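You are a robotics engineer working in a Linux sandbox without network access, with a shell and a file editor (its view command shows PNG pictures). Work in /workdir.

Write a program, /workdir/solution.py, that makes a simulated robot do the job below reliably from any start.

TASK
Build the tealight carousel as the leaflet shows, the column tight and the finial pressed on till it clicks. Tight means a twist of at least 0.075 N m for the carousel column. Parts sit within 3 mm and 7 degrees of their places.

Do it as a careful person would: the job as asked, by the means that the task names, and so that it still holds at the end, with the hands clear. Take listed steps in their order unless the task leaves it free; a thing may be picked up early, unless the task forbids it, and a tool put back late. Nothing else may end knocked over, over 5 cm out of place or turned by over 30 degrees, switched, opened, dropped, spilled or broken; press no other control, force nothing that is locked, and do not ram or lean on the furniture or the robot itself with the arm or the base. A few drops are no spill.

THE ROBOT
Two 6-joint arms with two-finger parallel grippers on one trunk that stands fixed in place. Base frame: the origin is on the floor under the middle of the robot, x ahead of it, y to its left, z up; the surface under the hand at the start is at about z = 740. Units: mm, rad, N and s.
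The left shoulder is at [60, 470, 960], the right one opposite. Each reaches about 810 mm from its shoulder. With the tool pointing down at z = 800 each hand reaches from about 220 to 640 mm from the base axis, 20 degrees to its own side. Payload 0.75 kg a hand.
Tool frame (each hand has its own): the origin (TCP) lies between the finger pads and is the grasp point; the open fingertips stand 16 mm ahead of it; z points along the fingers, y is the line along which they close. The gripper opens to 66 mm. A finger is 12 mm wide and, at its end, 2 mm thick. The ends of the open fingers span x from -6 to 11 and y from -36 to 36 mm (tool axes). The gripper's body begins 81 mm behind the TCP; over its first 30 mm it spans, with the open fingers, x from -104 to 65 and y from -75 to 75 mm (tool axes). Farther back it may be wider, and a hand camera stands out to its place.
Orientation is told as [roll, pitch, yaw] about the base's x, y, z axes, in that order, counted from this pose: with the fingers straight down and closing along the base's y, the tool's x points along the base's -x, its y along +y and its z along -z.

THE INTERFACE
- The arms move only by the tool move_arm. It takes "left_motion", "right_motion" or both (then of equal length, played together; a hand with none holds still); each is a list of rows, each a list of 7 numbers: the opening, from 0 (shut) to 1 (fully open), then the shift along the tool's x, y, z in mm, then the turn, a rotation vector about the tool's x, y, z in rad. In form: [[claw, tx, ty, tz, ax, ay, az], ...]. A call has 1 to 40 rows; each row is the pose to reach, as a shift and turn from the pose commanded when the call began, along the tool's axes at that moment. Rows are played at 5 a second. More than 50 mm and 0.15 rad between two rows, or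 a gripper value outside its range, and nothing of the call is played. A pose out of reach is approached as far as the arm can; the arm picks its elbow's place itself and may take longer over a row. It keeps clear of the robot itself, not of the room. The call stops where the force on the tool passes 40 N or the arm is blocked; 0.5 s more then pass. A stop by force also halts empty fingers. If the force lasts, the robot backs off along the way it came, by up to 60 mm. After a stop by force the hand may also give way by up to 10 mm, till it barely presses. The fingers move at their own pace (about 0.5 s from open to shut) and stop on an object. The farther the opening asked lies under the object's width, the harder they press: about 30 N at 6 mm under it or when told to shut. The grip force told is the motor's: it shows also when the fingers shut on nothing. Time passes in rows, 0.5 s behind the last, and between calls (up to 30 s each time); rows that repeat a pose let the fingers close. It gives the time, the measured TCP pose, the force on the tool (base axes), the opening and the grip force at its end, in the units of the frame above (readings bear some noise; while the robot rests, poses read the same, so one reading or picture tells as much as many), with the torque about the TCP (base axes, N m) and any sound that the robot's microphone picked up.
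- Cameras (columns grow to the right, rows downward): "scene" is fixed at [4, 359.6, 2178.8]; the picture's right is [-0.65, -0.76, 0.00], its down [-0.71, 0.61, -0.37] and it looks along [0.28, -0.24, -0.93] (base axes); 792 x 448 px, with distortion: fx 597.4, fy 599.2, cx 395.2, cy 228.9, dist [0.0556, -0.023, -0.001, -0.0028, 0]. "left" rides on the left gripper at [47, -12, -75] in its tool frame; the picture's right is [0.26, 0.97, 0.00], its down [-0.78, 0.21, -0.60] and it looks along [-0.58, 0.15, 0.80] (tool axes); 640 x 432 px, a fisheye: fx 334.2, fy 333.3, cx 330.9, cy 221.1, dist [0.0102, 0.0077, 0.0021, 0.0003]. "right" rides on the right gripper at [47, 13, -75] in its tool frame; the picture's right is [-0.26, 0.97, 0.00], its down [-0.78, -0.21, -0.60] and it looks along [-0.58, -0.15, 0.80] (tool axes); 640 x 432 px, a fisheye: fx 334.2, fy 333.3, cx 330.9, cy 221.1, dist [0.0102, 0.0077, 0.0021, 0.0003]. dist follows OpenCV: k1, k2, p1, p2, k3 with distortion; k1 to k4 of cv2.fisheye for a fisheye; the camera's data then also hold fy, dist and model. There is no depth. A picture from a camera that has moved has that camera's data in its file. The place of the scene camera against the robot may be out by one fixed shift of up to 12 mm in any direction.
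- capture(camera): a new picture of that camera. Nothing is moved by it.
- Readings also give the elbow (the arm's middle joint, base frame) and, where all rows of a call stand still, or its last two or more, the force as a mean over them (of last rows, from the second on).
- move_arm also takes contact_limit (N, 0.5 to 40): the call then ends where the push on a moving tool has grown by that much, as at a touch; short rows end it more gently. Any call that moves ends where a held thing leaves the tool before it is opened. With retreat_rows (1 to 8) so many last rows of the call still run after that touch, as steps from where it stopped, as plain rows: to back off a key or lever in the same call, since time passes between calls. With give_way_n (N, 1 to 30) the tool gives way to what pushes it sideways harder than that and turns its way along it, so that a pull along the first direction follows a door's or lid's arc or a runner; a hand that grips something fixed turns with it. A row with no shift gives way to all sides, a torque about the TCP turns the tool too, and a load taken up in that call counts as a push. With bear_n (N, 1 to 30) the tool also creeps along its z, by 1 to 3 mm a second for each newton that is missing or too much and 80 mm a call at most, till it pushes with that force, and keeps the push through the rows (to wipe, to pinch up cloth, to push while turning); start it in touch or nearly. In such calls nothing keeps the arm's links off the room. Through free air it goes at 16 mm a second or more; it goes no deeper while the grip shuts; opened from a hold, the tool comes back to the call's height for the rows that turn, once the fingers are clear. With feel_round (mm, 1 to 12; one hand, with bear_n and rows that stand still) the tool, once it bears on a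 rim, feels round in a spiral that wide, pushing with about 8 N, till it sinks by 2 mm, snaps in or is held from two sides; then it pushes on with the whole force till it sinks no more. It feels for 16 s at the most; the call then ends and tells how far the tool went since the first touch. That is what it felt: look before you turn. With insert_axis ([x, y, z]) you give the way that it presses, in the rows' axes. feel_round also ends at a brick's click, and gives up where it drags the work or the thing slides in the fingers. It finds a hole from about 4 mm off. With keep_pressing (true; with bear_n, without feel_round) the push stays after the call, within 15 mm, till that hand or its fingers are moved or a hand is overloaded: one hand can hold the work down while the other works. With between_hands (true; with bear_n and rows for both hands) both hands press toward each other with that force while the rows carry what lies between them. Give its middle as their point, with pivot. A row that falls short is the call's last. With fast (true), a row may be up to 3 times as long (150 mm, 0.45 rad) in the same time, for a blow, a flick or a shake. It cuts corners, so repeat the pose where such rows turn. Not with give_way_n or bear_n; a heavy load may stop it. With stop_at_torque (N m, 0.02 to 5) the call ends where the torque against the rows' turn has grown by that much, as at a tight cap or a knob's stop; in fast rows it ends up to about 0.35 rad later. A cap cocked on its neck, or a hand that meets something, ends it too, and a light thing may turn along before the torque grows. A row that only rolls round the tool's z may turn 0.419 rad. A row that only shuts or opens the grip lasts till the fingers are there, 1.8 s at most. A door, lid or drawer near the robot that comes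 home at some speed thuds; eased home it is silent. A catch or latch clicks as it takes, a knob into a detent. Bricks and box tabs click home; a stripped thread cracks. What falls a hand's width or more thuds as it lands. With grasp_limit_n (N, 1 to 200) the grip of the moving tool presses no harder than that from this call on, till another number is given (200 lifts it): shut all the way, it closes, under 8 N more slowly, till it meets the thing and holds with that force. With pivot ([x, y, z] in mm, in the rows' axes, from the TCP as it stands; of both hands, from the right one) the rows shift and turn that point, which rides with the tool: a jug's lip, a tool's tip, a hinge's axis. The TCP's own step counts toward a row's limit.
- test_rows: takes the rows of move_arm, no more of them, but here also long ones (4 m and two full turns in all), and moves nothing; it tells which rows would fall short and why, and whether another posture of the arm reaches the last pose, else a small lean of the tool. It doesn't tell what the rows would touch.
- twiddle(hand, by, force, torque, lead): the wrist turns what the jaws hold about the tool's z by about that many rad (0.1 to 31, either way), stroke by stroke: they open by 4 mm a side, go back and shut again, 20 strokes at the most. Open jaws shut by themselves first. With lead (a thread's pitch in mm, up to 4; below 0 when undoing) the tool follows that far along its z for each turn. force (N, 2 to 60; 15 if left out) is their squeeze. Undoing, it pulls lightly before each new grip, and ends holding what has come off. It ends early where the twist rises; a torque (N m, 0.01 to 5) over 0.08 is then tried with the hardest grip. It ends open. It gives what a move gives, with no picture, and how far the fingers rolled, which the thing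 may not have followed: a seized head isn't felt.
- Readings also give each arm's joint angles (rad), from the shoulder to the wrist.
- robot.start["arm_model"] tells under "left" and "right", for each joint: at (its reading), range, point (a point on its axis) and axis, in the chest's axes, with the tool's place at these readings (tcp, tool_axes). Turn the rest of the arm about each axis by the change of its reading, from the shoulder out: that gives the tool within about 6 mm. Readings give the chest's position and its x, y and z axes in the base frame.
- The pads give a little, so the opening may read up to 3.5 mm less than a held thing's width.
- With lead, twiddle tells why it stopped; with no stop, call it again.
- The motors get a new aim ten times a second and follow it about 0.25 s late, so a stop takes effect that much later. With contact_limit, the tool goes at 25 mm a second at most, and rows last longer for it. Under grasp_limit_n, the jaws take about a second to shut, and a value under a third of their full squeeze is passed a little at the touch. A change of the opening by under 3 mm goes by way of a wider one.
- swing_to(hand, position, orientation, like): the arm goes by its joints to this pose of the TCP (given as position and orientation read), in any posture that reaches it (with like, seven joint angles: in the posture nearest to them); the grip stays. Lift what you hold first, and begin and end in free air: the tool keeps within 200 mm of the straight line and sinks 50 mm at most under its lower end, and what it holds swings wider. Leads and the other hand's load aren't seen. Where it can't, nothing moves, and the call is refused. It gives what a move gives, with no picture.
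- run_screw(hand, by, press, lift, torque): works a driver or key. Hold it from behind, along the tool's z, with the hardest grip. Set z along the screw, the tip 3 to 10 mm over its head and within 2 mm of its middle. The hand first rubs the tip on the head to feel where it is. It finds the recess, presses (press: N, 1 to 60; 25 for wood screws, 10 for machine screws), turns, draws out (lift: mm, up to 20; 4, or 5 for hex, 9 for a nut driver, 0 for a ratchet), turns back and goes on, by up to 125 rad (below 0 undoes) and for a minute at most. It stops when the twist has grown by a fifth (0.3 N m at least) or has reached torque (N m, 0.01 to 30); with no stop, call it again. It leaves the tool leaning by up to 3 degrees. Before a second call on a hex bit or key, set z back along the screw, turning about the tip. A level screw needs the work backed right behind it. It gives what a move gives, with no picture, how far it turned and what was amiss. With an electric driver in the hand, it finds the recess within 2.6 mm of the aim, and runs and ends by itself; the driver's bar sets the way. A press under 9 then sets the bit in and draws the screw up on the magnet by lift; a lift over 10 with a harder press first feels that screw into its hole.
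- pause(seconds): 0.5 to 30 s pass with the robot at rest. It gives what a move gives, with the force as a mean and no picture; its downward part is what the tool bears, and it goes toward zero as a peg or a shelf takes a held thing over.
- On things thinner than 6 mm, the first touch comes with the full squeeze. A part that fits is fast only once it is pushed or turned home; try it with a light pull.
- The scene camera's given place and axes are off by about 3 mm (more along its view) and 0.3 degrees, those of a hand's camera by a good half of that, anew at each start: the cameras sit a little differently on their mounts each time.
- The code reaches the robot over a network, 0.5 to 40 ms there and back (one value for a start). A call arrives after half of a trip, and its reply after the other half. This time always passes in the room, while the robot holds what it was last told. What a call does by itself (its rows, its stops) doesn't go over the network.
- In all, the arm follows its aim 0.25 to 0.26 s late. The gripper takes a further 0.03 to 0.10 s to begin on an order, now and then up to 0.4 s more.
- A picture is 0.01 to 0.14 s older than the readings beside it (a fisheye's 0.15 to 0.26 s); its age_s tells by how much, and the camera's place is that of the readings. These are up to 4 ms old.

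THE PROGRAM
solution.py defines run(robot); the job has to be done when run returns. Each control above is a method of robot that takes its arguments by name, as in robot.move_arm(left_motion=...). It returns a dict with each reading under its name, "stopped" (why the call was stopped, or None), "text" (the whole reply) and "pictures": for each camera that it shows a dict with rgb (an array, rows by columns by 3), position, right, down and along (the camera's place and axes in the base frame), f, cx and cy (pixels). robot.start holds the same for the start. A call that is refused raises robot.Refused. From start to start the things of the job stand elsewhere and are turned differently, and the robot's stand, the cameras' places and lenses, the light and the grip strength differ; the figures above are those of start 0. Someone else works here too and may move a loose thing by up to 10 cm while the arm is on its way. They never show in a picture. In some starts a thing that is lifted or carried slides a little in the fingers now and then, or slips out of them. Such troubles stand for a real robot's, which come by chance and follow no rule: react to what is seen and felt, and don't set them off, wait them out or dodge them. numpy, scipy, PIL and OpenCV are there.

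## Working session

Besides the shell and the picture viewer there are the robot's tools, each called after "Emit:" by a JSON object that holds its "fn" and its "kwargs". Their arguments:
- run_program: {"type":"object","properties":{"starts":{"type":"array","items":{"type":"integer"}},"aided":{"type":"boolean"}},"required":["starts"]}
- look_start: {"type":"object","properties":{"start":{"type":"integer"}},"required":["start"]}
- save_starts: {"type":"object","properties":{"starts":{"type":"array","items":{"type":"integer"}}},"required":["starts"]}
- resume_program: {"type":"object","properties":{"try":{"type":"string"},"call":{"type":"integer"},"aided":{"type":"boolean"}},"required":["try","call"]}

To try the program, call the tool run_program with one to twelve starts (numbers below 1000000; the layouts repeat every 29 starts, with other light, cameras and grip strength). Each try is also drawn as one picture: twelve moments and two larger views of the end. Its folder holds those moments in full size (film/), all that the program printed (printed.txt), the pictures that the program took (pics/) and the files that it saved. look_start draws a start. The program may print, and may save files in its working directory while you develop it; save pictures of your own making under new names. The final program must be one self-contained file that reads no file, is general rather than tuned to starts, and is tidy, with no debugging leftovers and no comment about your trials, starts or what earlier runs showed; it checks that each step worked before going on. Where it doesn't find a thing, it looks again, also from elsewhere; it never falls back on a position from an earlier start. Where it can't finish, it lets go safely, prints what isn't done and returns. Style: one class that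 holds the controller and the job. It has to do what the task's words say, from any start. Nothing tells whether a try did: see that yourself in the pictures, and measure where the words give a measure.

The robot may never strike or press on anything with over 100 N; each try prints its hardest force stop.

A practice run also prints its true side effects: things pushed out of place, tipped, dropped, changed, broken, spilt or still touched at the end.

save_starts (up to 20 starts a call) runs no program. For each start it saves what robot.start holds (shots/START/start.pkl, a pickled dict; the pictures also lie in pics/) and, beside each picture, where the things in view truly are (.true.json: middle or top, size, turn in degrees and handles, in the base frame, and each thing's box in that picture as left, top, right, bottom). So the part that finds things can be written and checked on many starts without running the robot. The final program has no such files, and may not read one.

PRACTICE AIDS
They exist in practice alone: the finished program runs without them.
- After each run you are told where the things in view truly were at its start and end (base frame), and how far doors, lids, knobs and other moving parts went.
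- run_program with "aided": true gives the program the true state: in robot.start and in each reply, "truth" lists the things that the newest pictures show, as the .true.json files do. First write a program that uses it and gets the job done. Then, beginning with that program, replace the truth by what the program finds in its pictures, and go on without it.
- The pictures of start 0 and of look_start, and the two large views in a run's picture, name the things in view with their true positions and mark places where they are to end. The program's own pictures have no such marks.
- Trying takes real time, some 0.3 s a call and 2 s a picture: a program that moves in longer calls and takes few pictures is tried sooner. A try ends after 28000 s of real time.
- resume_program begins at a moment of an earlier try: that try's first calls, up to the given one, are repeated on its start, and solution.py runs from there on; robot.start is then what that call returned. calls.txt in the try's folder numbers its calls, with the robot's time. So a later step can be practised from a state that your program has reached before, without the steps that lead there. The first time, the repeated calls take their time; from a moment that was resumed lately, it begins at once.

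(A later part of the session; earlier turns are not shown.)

```bash
cd /workdir && cat src/b4_reach.py src/c_ctrl.py
```

```text
# ------------------------------------------------------------- grasps and room
TIP = np.array([3.9, 0.0, 16.0])
HAND_BODY = {h: make_shape([
    (box((-32, 20), (-79, 79), (-102, -71)), ANY),
    (np.vstack([box((34, 67), (-12.5 * s - 16, -12.5 * s + 16), (-98, -64)),
                box((15,), (-10, 10), (-125, -105))]), ANY),
    (np.vstack([box((-104, -60), (-33, 33), (-83,)), box((-128, -40), (-33, 33), (-110, -147))]), ANY),
    (box((-48, 26), (-40, 40), (-235, -100)), ANY)], spacing=8) for h, s in SIDE.items()}
ARM_RADIUS = 45.0
APPROACH = 45.0
PARKED = {h: frame(DOWN, [290, 450 * s, 1000]) for h, s in SIDE.items()}
SHOULDER_STEP = np.eye(6)[1]
SIDE_STEPS = np.array([[.07, -.02, 0, 0, 0, 0], [-.07, -.02, 0, 0, 0, 0], [0, 0, -.15, 0, 0, 0], [0, -.12, .15, 0, 0, 0]])
STAND = np.array([(x, y, 848) for x in range(108, 190, 20) for y in range(-560, 561, 14)])
RELAY_COST = 6.0
CAMERA_LEAN = .44


def turns(count):
    return np.array([frame(rot_z(2 * np.pi * k / count)) for k in range(count)])


def hand_parts(hand, tool, width):
    """The shapes of a hand, each with its pose."""
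    return ([(FINGERS[side], tool @ shift(y=side * width / 2)) for side in (1, -1)]
            + [(HAND_BODY[hand], tool)])


def finger_room(points, width):
    """How far points, in the tool's frame, keep from the fingers at this opening."""
    folded = np.array([points[:, 0], np.abs(points[:, 1]) - width / 2, points[:, 2]]).T
    return -depth_inside(FINGERS[1], folded).max(initial=-99)


def hand_room(hand, tool, width, points):
    """How far the hand keeps from points of the room; its body has to keep 5 mm more."""
    x, y, z = local = tool[:3, :3].T @ points.T - (tool[:3, 3] @ tool[:3, :3])[:, None]
    by_fingers = (np.abs(x) < 60) & (np.abs(y) < width / 2 + 60) & (np.abs(z + 15) < 65)
    by_body = (np.abs(x + 30) < 130) & (np.abs(y) < 110) & (np.abs(z + 150) < 120)
    return min(finger_room(local[:, by_fingers].T, width),
               -depth_inside(HAND_BODY[hand], local[:, by_body].T).max(initial=-99) - 5)


def pinches(kind, centre, closing, depth, width, downward=(0, 0, -1), fitting=0.0, cost=0.0, slim=0.0):
    """The grasps that close along one axis of a part, from all round that axis, with the
    fingertips reaching depth past centre. Those within the angle fitting of downward can
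    put the part in its place. slim is the cost of seeing it end-on, which hides how far it slides."""
    shape, found = SHAPES[kind], []
    for lean in np.radians(np.arange(-180, 180, 12)):
        y = unit(closing)
        z = turn_by(y * lean) @ unit(downward)
        rotation = np.c_[np.cross(y, z), y, z]
        pose = frame(rotation, centre + z * depth - rotation @ TIP)
        local = carry(inverse(pose), shape.skin)
        if finger_room(local, width) > -.6 and depth_inside(HAND_BODY['left'], local).max() < -8:
            between = local[(np.abs(local[:, 0]) < 20) & (np.abs(local[:, 1]) < width / 2 + 8), 2]
            end_on = np.exp(-((lean - CAMERA_LEAN) / .35) ** 2)
            found.append(Record(pose=pose, held=pose, width=width, least=width - 4, lean=lean, fits=abs(lean) < fitting,
                                cost=cost + slim * end_on, approach=max(APPROACH, TIP[2] + 14 - between.min())))
    return found


def bar_pinches(x, roll):
    """The grasps across a vane's bar at x that close at the angle roll to its narrow way. A
    slight roll does not last: the vane turns in the fingers till they hold its flats."""
    closing = rot_x(roll) @ Y
    found = pinches('vane', (x, 0, 6.4), closing, 2.5, np.abs(closing) @ [0, 6.7, 12.8], rot_x(roll) @ UP,
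                    cost=3 * abs(np.sin(2 * roll)))
    for grasp in found:
        grasp.least = 3.0
        if abs(closing[1]) > .6:
            grasp.held = shift(z=6.4) @ frame(rot_x(-wrap(roll, np.pi))) @ shift(z=-6.4) @ grasp.pose
    return found


X, Y = np.eye(3)[:2]
# For each kind: its grasps, and the turns about its axis that give further ones.
GRASPS = {
    'base': (pinches('base', (0, 0, 30), Y, 4, 7.6, fitting=1.0), turns(24)),
    'tealight': (pinches('tealight', (0, 0, 12), Y, 4, 37.8, fitting=.9), turns(24)),
    'column': (pinches('column', (0, 0, 62), Y, 5, 14, fitting=1.3), turns(24)),
    'deck': (pinches('deck', (0, 0, 21), Y, 5, 24.8, fitting=.9), turns(24)),
    'tulip': (pinches('tulip', (0, 0, 21), Y, 5, 15, fitting=1.3, slim=5), turns(24)),
    'hub': (pinches('hub', (0, 0, 13), X, 6, 53.9, fitting=.9)
            + pinches('hub', (0, 0, 7), X, -10, 53.9, fitting=.9, cost=6), turns(6)),
    'finial': (pinches('finial', (0, 0, 19), Y, 3, 16.8, fitting=1.3, slim=3), turns(24)),
    'vane': (pinches('vane', (10, 0, 8), Y, 4.5, 6.7, fitting=.7)
             + pinches('vane', (10, 0, 8), -Y, 4.5, 6.7, fitting=.7, slim=2)
             + pinches('vane', (0, 0, -8), X, 3.5, 6.8, UP) + pinches('vane', (0, 0, -8), -X, 3.5, 6.8, UP)
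             + [grasp for x, roll in ((18, 30), (18, 60), (18, 90), (25, 110), (25, 120), (18, 150))
                for side in (0, 180) for grasp in bar_pinches(x, np.radians(roll + side))], turns(1)),
}


# The grasp from straight above on two flats of the column's foot, to screw it on.
SPANNER = Record(pose=frame(DOWN, [0, 0, 48]), width=25.0, least=21.0, approach=APPROACH)
SPIRAL = np.vstack([np.zeros(3), ring(1, 0, 3), ring(1.7, 0, 3, np.pi)])
STROKE, TWIST = 1.5 * np.pi, .15


def seats(host, places, entry, point=0, slack=2.3, force=4, spins=24, over=0):
    """A kind's places on its host. The part comes from over mm above its place, and its point
    meets the host entry mm above it. It is pressed with force, and is in when it lacks slack."""
    return Record(host=host, places=np.array(places), spins=turns(spins), entry=entry, over=max(over, entry),
                  point=(0, 0, point), slack=slack, force=force)


SEATS = {
    'tealight': seats('base', [shift(*centre) for centre in RINGS], 5, slack=2.9),
    'column': seats('base', [shift(z=BASE_TOP)], 11, slack=8),
    'deck': seats('column', [shift(z=DECK_SEAT)], SHAFT_TOP - DECK_SEAT, over=PIN_TOP - DECK_SEAT),
    'tulip': seats('deck', [shift(*(centre - 9 * UP)) for centre in DECK_HOLES], 9),
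    'hub': seats('column', [shift(z=SHAFT_TOP)], PIN_TOP - SHAFT_TOP),
    'vane': seats('hub', turns(6) @ shift(*HUB_HOLES[0]), 14, point=-14, spins=1),
    'finial': seats('column', [shift(z=SHAFT_TOP + 20)], 10, force=20),
}
ROTORS = ('deck', 'hub')
MOST_TILT = .115
MOST_ATTEMPTS, MOST_STEPS = 10, 90
# How near to the carousel's axis a loose part must not lie, and how near it is hard to get at later.
KEEP_OFF = {'vane': 115, 'finial': 170}
CROWDED = {**{kind: 90 for kind in KIT}, 'vane': 190}


def resting(kind, rotation):
    """The pose in which a part, so turned, touches the level z = 0 with its middle over the origin."""
    pose = about(SHAPES[kind].middle, rotation[None], np.zeros(3))[0]
    return shift(z=-carry(pose, SHAPES[kind].corners)[:, 2].min()) @ pose


def lying(kind, *angles):
    return [resting(kind, orientations([roll], [pitch], [0])[0]) for roll, pitch in angles]


# The poses in which a part may come to rest, the most useful first, each with those from which it
# tips into that pose. A vane lies on its blade, on a side or on its back.
RESTS = {kind: [lying(kind, (0, 0))] for kind in KIT}
RESTS.update({kind: [lying(kind, (0, 0)), lying(kind, (0, pitch))]
              for kind, pitch in (('tulip', 88), ('finial', 90), ('column', 90))})
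RESTS['vane'] = [lying('vane', (-32, 11.3), (-43, 4), (-15, 3), (0, 3), (12, 8), (-36, 36), (-36, 48), (-36, 60)),
                 lying('vane', (-87, -13), (-103, -13), (-117, -13)), lying('vane', (165, 0), (180, 0)),
                 lying('vane', (138, 0)), lying('vane', (93, -13))]
YAWS, FALLS = turns(12), (0, 7, 14, 21, 28)
NOTHING = np.zeros((0, 3))


def near(points, pose, radius):
    return points[np.linalg.norm(points - pose[:3, 3], axis=1) < radius]


def tightness(room):
    """The cost of passing something with only that much room."""
    return 10 * np.exp(-max(room, -10) / 2.2) + np.exp(-room / 8) + 20 * max(.5 - room, 0)


def postures(hand, poses, zeros):
    """Joint readings for many tool poses at once, given the errors of the joints' zeros, and
    how awkward each posture is; inf out of reach."""
    wrist = poses[:, :3, 3] - poses[:, :3, 2] * HAND_LENGTH - SHOULDER[hand]
    upper, crank = np.linalg.norm(UPPER_ARM), np.arctan2(UPPER_ARM[0], UPPER_ARM[2])
    cosine = ((wrist * wrist).sum(1) - upper ** 2 - FOREARM ** 2) / (2 * upper * FOREARM)
    bend = np.arccos(np.clip(cosine, -1, 1))
    waist = np.arctan2(wrist[:, 1], wrist[:, 0])
    lift = (np.arctan2(np.hypot(wrist[:, 0], wrist[:, 1]), wrist[:, 2]) - crank
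            - np.arctan2(FOREARM * np.sin(bend), upper + FOREARM * np.cos(bend)))
    m = Rotation.from_euler('ZY', np.c_[waist, lift + bend + crank]).inv().as_matrix() @ poses[:, :3, :3]
    q = np.c_[waist, lift, bend + crank, np.arctan2(m[:, 1, 2], m[:, 0, 2]),
              np.arccos(np.clip(m[:, 2, 2], -1, 1)), np.arctan2(m[:, 2, 1], -m[:, 2, 0])] - zeros
    slack = np.minimum(q - EASY_LOW, EASY_HIGH - q)
    awkward = 3 * np.exp(-np.maximum(slack, 0) / .15).sum(1) + .05 * q[:, 5] ** 2 + .15 * q[:, 3] ** 2
    awkward += 4 * np.exp(-np.maximum(slack[:, 2], 0) / .25) * (q[:, 2] < 1.6)
    return q, np.where(slack.min(1) > 0, awkward, np.inf)


EASY_LOW = np.array([-1.9, -1.4, .5, -2.4, .22, -2.8])
EASY_HIGH = np.array([1.9, 1.17, 2.8, 2.4, 2.1, 2.8])


class CarouselBuilder:
    """The controller of the two arms, and the job."""

    def __init__(self, robot):
        self.robot, self.clicked, self.nudged_rotors, self.setbacks = robot, False, set(), []
        self.arms = {h: Record(errors=np.zeros(len(ARM_SPREAD)), covariance=np.diag(ARM_SPREAD ** 2),
                               mount=MOUNT[h], gain=np.ones(3, np.float32), q=None, claw=1.0,
                               trim=np.zeros(6), sightings=0, load=None, grasp=None, grip=None, seen_at=np.inf) for h in HANDS}
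        self.take(robot.start)
        for hand, arm in self.arms.items():
            view = make_view(robot.start['pictures'][hand])
            view.width = arm.width
            arm.mount = mount_from_fingers([view], hand)
            arm.errors[21:24] = (arm.mount - MOUNT[hand])[:3, 3]
            self.guess_aim(hand)
        self.scene = make_view(robot.start['pictures']['scene'])
        self.mat, self.tight = self.find_mat(), False
        self.leaflet = shift(*(self.mat + [220, 0]), TABLE_Z)
        self.things = [Record(kind=kind, pose=shift(*(self.mat + [x, y]), MAT_Z), hand=None, fitted=False)
                       for kind, x, y in RACKS]

    # ------------------------------------------------------- readings and poses
    def take(self, reply):
        """Notes the readings of a reply."""
        self.reply = reply
        self.clicked = self.clicked or 'snap' in str(reply.get('heard'))
        for hand, arm in self.arms.items():
            pose = frame(Rotation.from_euler('xyz', reply[hand + '_orientation']).as_matrix() @ DOWN,
                         reply[hand + '_position'])
            told = np.delete(reply[hand + '_joint angles'], 2) * np.where([1, 0, 0, 1, 0, 1], -SIDE[hand], 1)
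            q = arm_joints(hand, pose, told)
            q = told if q is None else q
            if arm.q is not None:
                kept = np.ones(len(ARM_SPREAD))
                kept[PLAY] = np.exp(-np.abs(q - arm.q) / .1)
                arm.errors = arm.errors * kept
                arm.covariance = arm.covariance * np.outer(kept, kept) + np.diag((1 - kept ** 2) * ARM_SPREAD ** 2)
            arm.q, arm.width = q, reply[hand + '_gripper_width']
            arm.force = np.array(reply[hand + '_contact_force'])
        return reply

    def tool(self, hand, q=None):
        """The tool's true pose, now or at the joint readings q."""
        arm = self.arms[hand]
        return camera_pose(hand, arm.q if q is None else q, arm.errors) @ inverse(arm.mount)

    def joints_for(self, hand, pose, near=None):
        """The joint readings at which the tool truly has this pose, None out of reach."""
        q = arm_joints(hand, pose, near)
        if q is None:
            q = arm_joints(hand, nudged(pose, np.r_[20 * unit(SHOULDER[hand] - pose[:3, 3]), 0, 0, 0]), near)
        for _ in range(3):
            if q is None:
                break
            q = arm_joints(hand, nudged(arm_pose(hand, q), difference(pose, self.tool(hand, q))), q)
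        return q

    def find_mat(self):
        """The middle of the mat, by the scene camera."""
        mask = cv2.morphologyEx(mat_pixels(self.scene.rgb).astype(np.uint8), cv2.MORPH_OPEN, np.ones((5, 5)))
        points = on_level(self.scene, np.argwhere(mask)[:, ::-1], MAT_Z)[:, :2]
        points = points[(np.abs(points - np.median(points, 0)) < 2 * MAT_HALF).all(1)]
        return np.percentile(points, [.3, 99.7], axis=0).mean(0)

    def look(self, hand):
        """A picture with its true pose."""
        arm, other = self.arms[hand], OTHER[hand]
        time.sleep(PICTURE_AGE)
        view = make_view(self.robot.capture(camera=hand)['pictures'][hand])
        view.hand, view.width, view.q = hand, arm.width, arm.q
        view.screens = hand_parts(other, self.tool(other), self.arms[other].width)
        self.locate(view)
        return view

    def locate(self, view):
        """Works out where a picture was taken. What the mat's grid shows also corrects the arm's model."""
        hand, arm = view.hand, self.arms[view.hand]
        view.pose = expected = camera_pose(hand, view.q, arm.errors)
        found = pose_from_grid(view, self.mat, arm.sightings < 4) or pose_from_grid(view, self.mat, True)
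        view.on_grid = False
        if found:
            view.pose, covariance = found
            if not arm.sightings:
                view.pose[:2, 3] += cell_from_outline([view], self.mat)
            slopes = np.array([difference(camera_pose(hand, view.q, arm.errors + step), expected)
                               for step in np.diag(ARM_SPREAD / 10)]).T / (ARM_SPREAD / 10)
            miss = difference(view.pose, expected)
            spread = slopes @ arm.covariance @ slopes.T + covariance + np.diag([.15] * 3 + [.0007] * 3) ** 2
            view.surprise, view.miss = miss @ np.linalg.solve(spread, miss), miss
            if view.surprise < 400:
                gain = arm.covariance @ slopes.T @ inverse(spread)
                arm.errors = arm.errors + gain @ miss
                arm.covariance = arm.covariance - gain @ spread @ gain.T
                arm.sightings += 1
                view.on_grid = True
        if not view.on_grid or np.trace(covariance[:3, :3]) > .3:
            view.pose = camera_pose(hand, view.q, arm.errors)
        view.tool = view.pose @ inverse(arm.mount)
        view.screens = hand_parts(hand, view.tool, view.width)[:2] + view.screens[-3:]
        arm.gain = label_colours(view, self.mat, arm.gain)

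    # ------------------------------------------------------------------ moving
    @staticmethod
    def friction(hand, q):
        """How far each joint's aim has to lead for the joint to slide."""
        return STICTION[0] + STICTION[1] * np.abs(weight_torques(hand, q))

    def resting_aim(self, hand, q, push=0.0):
        """The joint aims that hold the arm at q; push, -1 to 1, takes up each joint's friction."""
        return q + SAG[0] + SAG[1] * weight_torques(hand, q) + push * self.friction(hand, q)

    def guess_aim(self, hand):
        """Stands in for the arm's aim after a call that has changed it by itself."""
        arm = self.arms[hand]
        arm.aim, arm.push, arm.aim_known = self.resting_aim(hand, arm.q), np.zeros(6), False

    def play(self, hand, aims, **options):
        """Sends the arm through joint aims, a row each. Tells whether all were played."""
        arm = self.arms[hand]
        corners, aims = [arm.aim] + list(aims), []
        for a, b in zip(corners, corners[1:]):
            step = difference(arm_pose(hand, b), arm_pose(hand, a))
            count = int(max(np.linalg.norm(step[:3]) / 47, np.linalg.norm(step[3:]) / .14, np.abs(b - a).max() / .14)) + 1
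            aims += list(np.linspace(a, b, count + 1)[1:])
        while aims:
            rows, back = [], inverse(arm_pose(hand, arm.aim))
            for aim in aims[:40]:
                step = back @ arm_pose(hand, aim)
                turn = turn_of(step[:3, :3])
                if np.linalg.norm(turn) > 2 and rows:
                    break
                rows.append([float(v) for v in (arm.claw, *step[:3, 3], *turn)])
            reply = self.take(self.robot.move_arm(**{hand + '_motion': rows}, **options))
            arm.aim, aims = aims[len(rows) - 1], aims[len(rows):]
            if reply['stopped'] or np.linalg.norm(arm_pose(hand, arm.aim)[:3, 3] - reply[hand + '_position']) > 55:
                self.guess_aim(hand)
                return False
        return True

    def swing(self, hand, q):
        """Goes through free air to the joint readings q, after which the arm's aim is known."""
        arm = self.arms[hand]
        aim = self.resting_aim(hand, q)
        pose = arm_pose(hand, aim)
        like = np.insert(q * np.where([1, 0, 0, 1, 0, 1], -SIDE[hand], 1), 2, 0)
        self.take(self.robot.swing_to(
            hand=hand, position=pose[:3, 3].tolist(), like=like.tolist(),
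            orientation=Rotation.from_matrix(pose[:3, :3] @ DOWN).as_euler('xyz').tolist()))
        arm.aim, arm.push, arm.aim_known = aim, np.zeros(6), True

    def follow(self, hand, path, pace=35.0):
        """Follows a list of joint readings at pace mm a row, making up for sag and friction."""
        arm = self.arms[hand]
        corners, rows = [arm.q] + list(path), []
        for a, b in zip(corners, corners[1:]):
            poses = [arm_pose(hand, a + (b - a) * t) for t in np.linspace(0, 1, 5)]
            steps = np.array([difference(p, o) for o, p in zip(poses, poses[1:])])
            rows.append(4 * max(np.linalg.norm(steps[:, :3], axis=1).max() / pace, 1e-6,
                                np.linalg.norm(steps[:, 3:], axis=1).max() / min(.105, pace / 200)))
        times = np.r_[0, np.cumsum(rows)]
        samples = np.linspace(0, times[-1], int(np.ceil(times[-1])) + 1)
        track = np.array([np.interp(samples, times, joint) for joint in np.array(corners).T]).T
        pushes = np.clip(np.diff(track, axis=0) * min(len(track) - 1, 4) / .002, -1, 1)
        aims = [self.resting_aim(hand, q, push) for q, push in zip(track[1:], pushes)]
        arm.push, arm.trim = np.zeros(6), arm.trim * np.exp(-np.abs(track[-1] - arm.q).max())
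        return self.play(hand, aims + [aims[-1], self.resting_aim(hand, track[-1])])

    def line(self, hand, pose, start=None):
        """Joint readings along the straight way to a true pose, None where it is out of reach."""
        q = self.arms[hand].q if start is None else start
        origin = self.tool(hand, q)
        step = difference(pose, origin)
        count = int(max(np.linalg.norm(step[:3]) / 15, np.linalg.norm(step[3:]) / .15)) + 1
        path = []
        for i in range(count):
            q = self.joints_for(hand, nudged(origin, step * (i + 1) / count), q)
            if q is None or np.any(q < JOINT_LOW + .03) or np.any(q > JOINT_HIGH - .03):
                return None
            path.append(q)
        return path

    def move(self, hand, pose, pace=20.0):
        path = self.line(hand, pose)
        if path is None:
            raise Trouble('a place is out of reach')
        return self.follow(hand, path, pace)

    def rise(self, hand, height, pace=10.0):
        """Lifts a hand straight up, or by its shoulder alone where that is out of reach."""
        by_shoulder = self.arms[hand].q - height / self.lever(hand) * SHOULDER_STEP
        self.follow(hand, self.line(hand, shift(z=height) @ self.tool(hand)) or [by_shoulder], pace)

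    def lever(self, hand):
        return np.linalg.norm((self.tool(hand)[:3, 3] - SHOULDER[hand])[:2])

    def calm(self, hand):
        """The joint readings without the wrist's tremor, which scatters it about its aim."""
        arm = self.arms[hand]
        return np.r_[arm.q[:3], (arm.q + arm.aim - self.resting_aim(hand, arm.q) - arm.trim)[3:]]

    def miss(self, hand, pose, point, axis, q=None):
        """What the tool's point lacks to be as in pose: along axis, and sideways."""
        lack = carry(pose, point) - carry(self.tool(hand, q), point)
        return lack @ axis, lack - axis * (lack @ axis)

    def creep(self, hand, pose, point, axis, ahead, free=True):
        """A small step: ahead mm along axis, and sideways to where the tool's point is in pose.
        Waist and elbow stick most, so they rest unless the step needs them."""
        arm, q = self.arms[hand], self.calm(hand)
        _, joints, axes = arm_chain(hand, q)
        moves = np.c_[np.cross(axes, carry(arm_pose(hand, q), point) - joints), axes].T
        task, step = np.vstack([moves[:3], 200 * axis @ moves[3:]]), np.zeros(6)
        step[NIMBLE] = np.linalg.solve(task[:, NIMBLE], np.r_[ahead * axis, 0])
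        if np.linalg.norm(moves[3:] @ step) > .0025 * abs(ahead):
            step = np.linalg.solve(moves, np.r_[ahead * axis, 0, 0, 0])
        task[:3] -= np.outer(axis, axis @ task[:3])
        wanted = np.r_[self.miss(hand, pose, point, axis, q)[1], 200 * difference(pose, self.tool(hand, q))[3:] @ axis]
        step[3:] += np.linalg.lstsq(task[:, 3:], wanted, rcond=None)[0]
        push = np.sign(step) * (np.abs(step) > .0005) * [1, 1, 1, 0, 0, 0]
        push[1] = push[1] or arm.push[1]
        start = np.where((push == arm.push) & ((push != 0) | (not free)), arm.aim,
                         self.resting_aim(hand, q, .8 * push) + arm.trim)
        rows = int(abs(ahead) / 4) + 1
        arm.push = push
        # The arm ignores turns under 10 mrad; a small roll there and back makes it heed them.
        played = self.play(hand, [start + step * (i + 1) / rows + .025 * ROLL for i in range(rows)] + [start + step])
        if free and played:
            arm.trim[3:5] += .2 * (self.calm(hand) - arm.q)[3:5]
        return played

    def settle(self, hand, pose, point, axis, tries=4):
        """Comes along axis, through free air, till the tool's point is as in pose."""
        for count in range(tries):
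            ahead, sideways = self.miss(hand, pose, point, axis)
            if np.linalg.norm(sideways) > 4 or np.linalg.norm(difference(pose, self.tool(hand))[3:]) > .04:
                self.move(hand, nudged(pose, np.r_[-axis * np.clip(ahead, 0, 4), 0, 0, 0]), 8)
            elif count and -2.5 < ahead < 1.2 and np.linalg.norm(self.miss(hand, pose, point, axis, self.calm(hand))[1]) < .5:
                return
            else:
                self.creep(hand, pose, point, axis, 0 if -2.5 < ahead < .8 else ahead - .4 - .2 * max(ahead - 3, 0))

    def relax(self, hand):
        """Lets the arm rest where it is."""
        arm = self.arms[hand]
        arm.push = np.zeros(6)
        self.play(hand, [self.resting_aim(hand, arm.q)])

    def leaning(self, hand):
        """By how many mm the shoulder's aim lies deeper than is needed to go down in free air."""
        arm = self.arms[hand]
        return (arm.aim - self.resting_aim(hand, arm.q, 1.0))[1] * self.lever(hand)

    def set_claw(self, hand, width, **options):
        arm = self.arms[hand]
        arm.claw = float(np.clip(width / FULL_OPENING, 0, 1))
        self.take(self.robot.move_arm(**{hand + '_motion': [[arm.claw, 0, 0, 0, 0, 0, 0]] * 2}, **options))
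```

```bash
cd /workdir && cat src/cf_find.py
```

```text
    # ------------------------------------------------------------------ finding
    def screens(self, *skipped):
        """The shapes and poses of all known things but the skipped ones."""
        return [(SHAPES[thing.kind], self.pose_of(thing)) for thing in self.things
                if not any(thing is other for other in skipped)]

    def find_leaflet(self, views):
        """Finds the leaflet behind the mat by its drawings."""
        poses = np.array([frame(rot_z(yaw), [*(self.mat + [x, y]), TABLE_Z]) for x in range(196, 270, 9)
                          for y in range(-120, 121, 10) for yaw in np.linspace(-.2, .2, 9)])
        pose = poses[colour_scores(views, FIGURES, poses, 50)[0].argmax()]
        self.leaflet = climb(lambda poses: colour_scores(views, FIGURES, poses)[0], FIGURES, pose, [5, 5, 0, 0, 0, .03])[0]

    def candidates(self, kind, views, centre=None, radius=None):
        """Places at which the views show the colour of a kind, the likeliest first."""
        colour, _, heights, breadth, _ = MARKS[kind]
        low, high = self.mat - [210, 560], self.mat + [380, 560]
        if centre is not None:
            low, high = np.maximum(low, centre[:2] - radius - breadth), np.minimum(high, centre[:2] + radius + breadth)
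        flat = np.moveaxis(np.mgrid[low[0]:high[0]:4, low[1]:high[1]:4], 0, -1)
        by_leaflet = (flat - self.leaflet[:2, 3]) @ self.leaflet[:2, :2]
        on_leaflet = (by_leaflet[..., 0] > -12) & (np.abs(by_leaflet[..., 1]) < 215)
        layers, maps = [], []
        for height in heights:
            layers.append(np.dstack([flat, self.ground(flat) + height]))
            labels = np.array([labels_at(view, carry(inverse(view.pose), layers[-1]).astype(np.float32))
                               for view in views])
            share = (labels == colour).sum(0) / ((labels > 0).sum(0) + .5) * ~on_leaflet
            maps.append(cv2.GaussianBlur(share, (0, 0), breadth / 4))
        best, level = np.max(maps, 0) * np.where(self.ground(flat) > TABLE_Z, 1, .6), np.argmax(maps, 0)
        peaks = np.argwhere((best >= cv2.dilate(best, np.ones((9, 9)))) & (best > .05))
        return [layers[level[i, j]][i, j] for i, j in peaks[np.argsort(-best[tuple(peaks.T)])]]

    @staticmethod
    def views_of(views, place, count=4):
        """The views that show most around a place, the nearest first."""
        around = place + np.vstack([ring(12, 0, 4), ring(45, 0, 8)])
        shown = [np.mean((labels_at(view, carry(inverse(view.pose), around)) > 0) * np.repeat([2, .5], [4, 8]))
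                 / np.linalg.norm(view.pose[:3, 3] - place) for view in views]
        return [views[i] for i in np.argsort(shown)[::-1][:count] if shown[i] > 0]

    def lying_merit(self, views, shape, count=160):
        """A measure of poses: how well their colours fit and how well they rest on the ground."""
        corners = shape.corners[::len(shape.corners) // 40 + 1]

        def merit(poses):
            points = corners @ poses[:, :3, :3].transpose(0, 2, 1) + poses[:, None, :3, 3]
            gap = (points[..., 2] - self.ground(points, -2)).min(1)
            unrest = np.maximum(-gap - 1, 0) + np.clip(gap - 2, 0, 10) / 4
            return colour_scores(views, shape, poses, count)[0] / len(views) - unrest * shape.radius * .6
        return merit

    def rough_poses(self, kind, place, views, level):
        """The poses near a place in which the colours of a part fit the views best."""
        shape, (_, pivot, heights, breadth, rotations) = SHAPES[kind], MARKS[kind]
        reach, pivot = max(breadth / 3, 3), np.array(pivot, float)
        if level:
            tilt = .15 if np.ptp(self.ground(place + ring(shape.radius, 0, 12))) and kind != 'base' else .01
            poses = about(pivot, rotations, np.r_[place[:2], self.ground(place) + heights[0]])
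            spread = [reach, reach, 1.5, tilt, tilt, .1]
        else:
            poses = about(pivot, rotations if kind == 'vane' else np.vstack([rotations, FALLEN]), place)
            laid = np.vstack([turns(36) @ shift(*-carry(rests[0], pivot)[:2]) @ rests[0] for rests in RESTS[kind]])
            poses = np.vstack([poses] + [shift(*spot[:2], self.ground(place)) @ laid
                                         for spot in place + np.vstack([np.zeros(3), ring(10, 0, 6)])])
            spread = [reach, reach, 3, .12, .12, .12]
        merits, merit, found = self.lying_merit(views[:3], shape, 70)(poses), self.lying_merit(views, shape), []
        for _ in range(1 if level else 8):
            pose = poses[merits.argmax()]
            merits[np.einsum('nij,ij->n', poses[:, :3, :3], pose[:3, :3]) > 2.7] = -np.inf
            found.append(climb(merit, shape, pose, spread))
        return [pose for pose, _ in sorted(found, key=lambda option: -option[1])[:5]]

    def identify(self, kind, place, views, screens, fallen):
        """The part of this kind that best explains the views near a place."""
        shape, views = SHAPES[kind], self.views_of(views, place)
        if not views:
            return None
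        merit = self.lying_merit(views, shape)

        def fitted(pose, spread=FREE):
            part = judge(kind, pose, views, screens, spread)
            corners = carry(part.pose, shape.corners)
            part.trust *= np.clip(2 + (corners[:, 2] - self.ground(corners, -4)).min() / 4, 0, 1)
            part.worth = part.trust * part.agreement * max(merit(part.pose[None])[0], 0)
            return part

        best = max((fitted(self.spun(kind, pose, views, screens)) for pose in self.rough_poses(
            kind, place, views, kind == 'base' or kind != 'vane' and not fallen)), key=lambda part: part.worth)
        for _ in range(4 if kind == 'vane' and best.trust > .2 else 0):
            rivals = [fitted(best.pose @ change) for change in MISTAKES]
            if max(rival.worth for rival in rivals) < 1.02 * best.worth:
                if rivals[0].trust > best.trust - .03:
                    best.trust = min(best.trust, SURE)
                break
            best = max(rivals, key=lambda part: part.worth)
        if kind != 'vane' and best.pose[2, 2] > .85:
            middle = carry(best.pose, shape.middle)
            ground = self.ground(middle + ring(12 if shape.radius > 25 else 2, 0, 8)).max()
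            level = frame(rot_z(yaw_of(best.pose)), [*middle[:2], ground])
            best = max(best, fitted(level, LEVEL), key=lambda part: part.trust + .06 * is_level(part.pose))
        return best

    @staticmethod
    def spun(kind, pose, views, screens):
        """The pose turned about its axis so that rings, holes and flats lie as in the views."""
        period, count = SYMMETRY.get(kind, (0, 0))
        if not count:
            return pose
        shape, spread = SHAPES[kind], LEVEL if kind == 'base' else FREE
        pose = fit_edges(views, shape, pose, LEVEL, (8, 5, 3), screens)[0]
        options = [fit_edges(views[:2], shape, pose @ frame(rot_z(period * k / count)), spread, (6, 3, 2), screens)
                   for k in range(count)]
        return max(options, key=lambda option: option[1])[0]

    def find(self, kind, views, centre=None, radius=None, fallen=False):
        """A part of this kind that the views show and that is not known yet, or None."""
        screens, best = self.screens(), None
        views = without(views, [(SHAPES[thing.kind], self.pose_of(thing)) for thing in self.things
                                if not (fallen and thing.fitted) or MARKS[thing.kind][0] == MARKS[kind][0]])
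        for place in self.candidates(kind, views, centre, radius)[:8]:
            found = self.identify(kind, place, views, screens, fallen)
            if found and found.agreement > .4 and (best is None or found.trust > best.trust):
                best = found
            if best and best.trust > .68:
                break
        return best if best and best.trust > TRUST else None

    def parts(self, kind, fitted=None):
        return [thing for thing in self.things if thing.kind == kind and fitted in (None, thing.fitted)]

    def missing(self):
        return [kind for kind in MARKS if len(self.parts(kind)) < KIT[kind]]

    def take_stock(self, views, centre=None, radius=None, fallen=False):
        """Looks in the views for the parts that are not known."""
        for kind in self.missing():
            while kind in self.missing():
                found = self.find(kind, views, centre, radius, fallen)
                if not found:
                    break
                self.things.append(found)

    def view_of(self, place, distance, taken=(), hands=HANDS):
        """A picture of a place from that far, from another side than the views taken."""
        options, points = [], self.obstacles()
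        for hand in hands:
            arm, eye = self.arms[hand], MOUNT[hand][:3, 3]
            tools = about(eye + distance * unit(SIGHT - eye), VIEWING, place)
            q, costs = self.reach_costs(hand, tools, [])
            rays = VIEWING @ unit(SIGHT - eye)
            costs += 5 * (1 + rays[:, 2]) + .3 * np.abs(q - arm.q).max(1) + 10 * bool(arm.load)
            for view in taken:
                costs += 3 * np.exp(-np.square(rays - unit(place - view.pose[:3, 3])).sum(1) / .2)
            options += [(cost, hand, tool) for cost, tool in zip(costs, tools) if cost < np.inf]
        for _, hand, tool in sorted(options, key=lambda option: option[0]):
            if self.room(hand, tool, FULL_OPENING, points) > 25:
                if not self.arms[hand].load:
                    self.arms[hand].claw = 1.0
                self.travel(hand, tool)
                return [self.look(hand)]
        return []

    def survey(self, earlier=()):
        """Pictures of the whole workplace, from other sides than the earlier ones."""
        views = {}
        for hand in (hand for hand in HANDS + HANDS if hand not in views):
            own = []
            for x, y in SURVEY:
                place = np.r_[self.mat + [x, y * SIDE[hand]], MAT_Z]
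                own += self.view_of(place, 310, self.views_of(earlier, place, 2) + own[-1:], [hand])
            cells = cell_from_outline([view for view in own if view.on_grid], self.mat)
            self.arms[hand].errors[16:18] += cells
            if not cells.any():
                views[hand] = own
                for view in own:
                    if not view.on_grid:
                        self.locate(view)
        return sum(views.values(), [])

    def search_near(self, place):
        """Looks round a place, from up to four sides, for the parts that are not known."""
        views, known = [], len(self.things)
        for count in range(4):
            views += self.view_of(place, 270, views)
            if count and views:
                self.take_stock(views, place, 150, count > 1)
            if len(self.things) > known:
                if count == 3 or min(thing.trust for thing in self.things[known:]) > SURE:
                    return
                del self.things[known:]

    def search(self, place=None):
        """Finds the parts that are not known: around a place first, then everywhere."""
        views = []
        if place is not None:
            self.search_near(place)
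        for again in (False, True):
            if self.missing():
                known = len(self.things)
                views += self.survey(views)
                self.find_leaflet(views)
                self.take_stock(views)
                if again or place is not None:
                    self.take_stock(views, fallen=True)
                for thing in self.things[known:]:
                    if thing.trust <= SURE:
                        self.search_near(self.forget(thing))

    def forget(self, thing):
        """Drops a thing and what rides on it from the known ones. Gives the place on the ground where it last was."""
        for rider in self.riders(thing):
            self.forget(rider)
        place = carry(self.pose_of(thing), SHAPES[thing.kind].middle)
        self.things = [other for other in self.things if other is not thing]
        if thing.hand:
            self.arms[thing.hand].load = None
        return np.r_[place[:2], self.ground(place)]

    def confirm(self, thing, view, spread=None, reaches=(9, 6, 4, 3, 2, 2)):
        """Corrects the pose of a thing that lies by a close view. Tells whether it is there."""
        spread = (LEVEL if is_level(thing.pose) else FREE / 2) if spread is None else spread
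        seen = judge(thing.kind, thing.pose, [view], self.screens(thing), spread, reaches)
        if seen.trust > TRUST:
            self.put_at(thing, seen.pose)
        return seen.trust > TRUST

    def see_rotor(self, rotor, view):
        """Corrects how far the deck or the hub, which spin freely, has turned with what rides
        on it, if the view shows it."""
        shape, riders = SHAPES[rotor.kind], self.riders(rotor)
        screens = self.screens(rotor, *riders)
        turn = max((fit_edges([view], shape, rotor.pose @ frame(rot_z(turn)), ON_AXIS, (5, 3, 2), screens)
                    for turn in np.radians([0, -10, 10, -20, 20, 30])), key=lambda option: option[1])[0]
        steps = turn @ turns(6) @ inverse(rotor.pose)
        merits = np.array([fit_edges([view], shape, step @ rotor.pose, ON_AXIS, (2,), screens)[1]
                           + .05 * step[0, 0] for step in steps])
        bare = without([view], [(SHAPES[thing.kind], self.pose_of(thing)) for thing in self.things if thing.hand])
        for rider in riders:
            kind = SHAPES[rider.kind]
            merits += colour_scores(bare, kind, steps @ rider.pose)[0] / (2 * kind.radius ** 2)
        before = rotor.pose
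        self.put_at(rotor, steps[merits.argmax()] @ before)
        if self.confirm(rotor, view, ON_AXIS, (3, 2)):
            self.nudged_rotors.discard(rotor.kind)
        else:
            self.put_at(rotor, before)

    def riders(self, host):
        return [thing for thing in self.things
                if thing.fitted and thing.kind in SEATS and SEATS[thing.kind].host == host.kind]

    def put_at(self, thing, pose):
        """Notes a thing's new pose; what is fitted to it goes along."""
        step = pose @ inverse(thing.pose)
        thing.pose = pose
        for rider in self.riders(thing):
            self.put_at(rider, step @ rider.pose)

    def confirm_load(self, hand, view):
        """Corrects how a hand holds its load by a view. Tells whether the load shows, or is hidden."""
        arm = self.arms[hand]
        kind, pose, hinge = arm.load.kind, view.tool @ arm.grip, view.tool @ shift(*TIP) @ shift(z=-4)
        screens = self.screens(arm.load)
        seen = judge(kind, pose, [view], screens, HELD, hinge=hinge)
        if seen.count < 15:
            return True
        unchanged = (abs(arm.width - arm.seen_at) < .4 and seen.agreement > .35
                     and np.linalg.norm(difference(seen.pose, pose)[:3]) < 1.5)

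        def better(spread, axes, fit_spread):
            slid = climb(lambda poses: colour_scores([view], SHAPES[kind], poses)[0], SHAPES[kind], pose, spread, axes=axes)[0]
            return max(seen, judge(kind, slid, [view], screens, fit_spread, hinge=hinge),
                       key=lambda option: option.trust - .015 * np.linalg.norm(difference(option.pose, pose)[:3]) + .03 * (option is seen))

        slid = [shift(z=-slide) @ pose for slide in SLIDES if seen.agreement < .8]
        slid = [judge(kind, lower, [view], screens, HELD, (4, 3, 2, 2), hinge) for lower in slid
                if depth_inside(SHAPES[kind], carry(inverse(lower) @ view.tool, [TIP]))[0] > -1]
        for lower in sorted(slid, key=lambda option: option.trust)[-1:]:
            if lower.trust > seen.trust + .08 and lower.agreement > seen.agreement + .12:
                seen, pose = lower, lower.pose
        for reach in (1, 2.5) if seen.trust < .65 else ():
            seen = better(reach * np.array([3, 0, 3, 0, .12, 0]), view.tool[:3, :3], HELD * 2)
        if seen.trust < .6 and kind == 'vane':
            seen = better([3, 3, 3, .3, .08, .08], pose[:3, :3], FREE)
        if seen.trust > TRUST:
            arm.grip, arm.seen_at = inverse(view.tool) @ seen.pose, arm.width
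        return seen.trust > TRUST or unchanged
```

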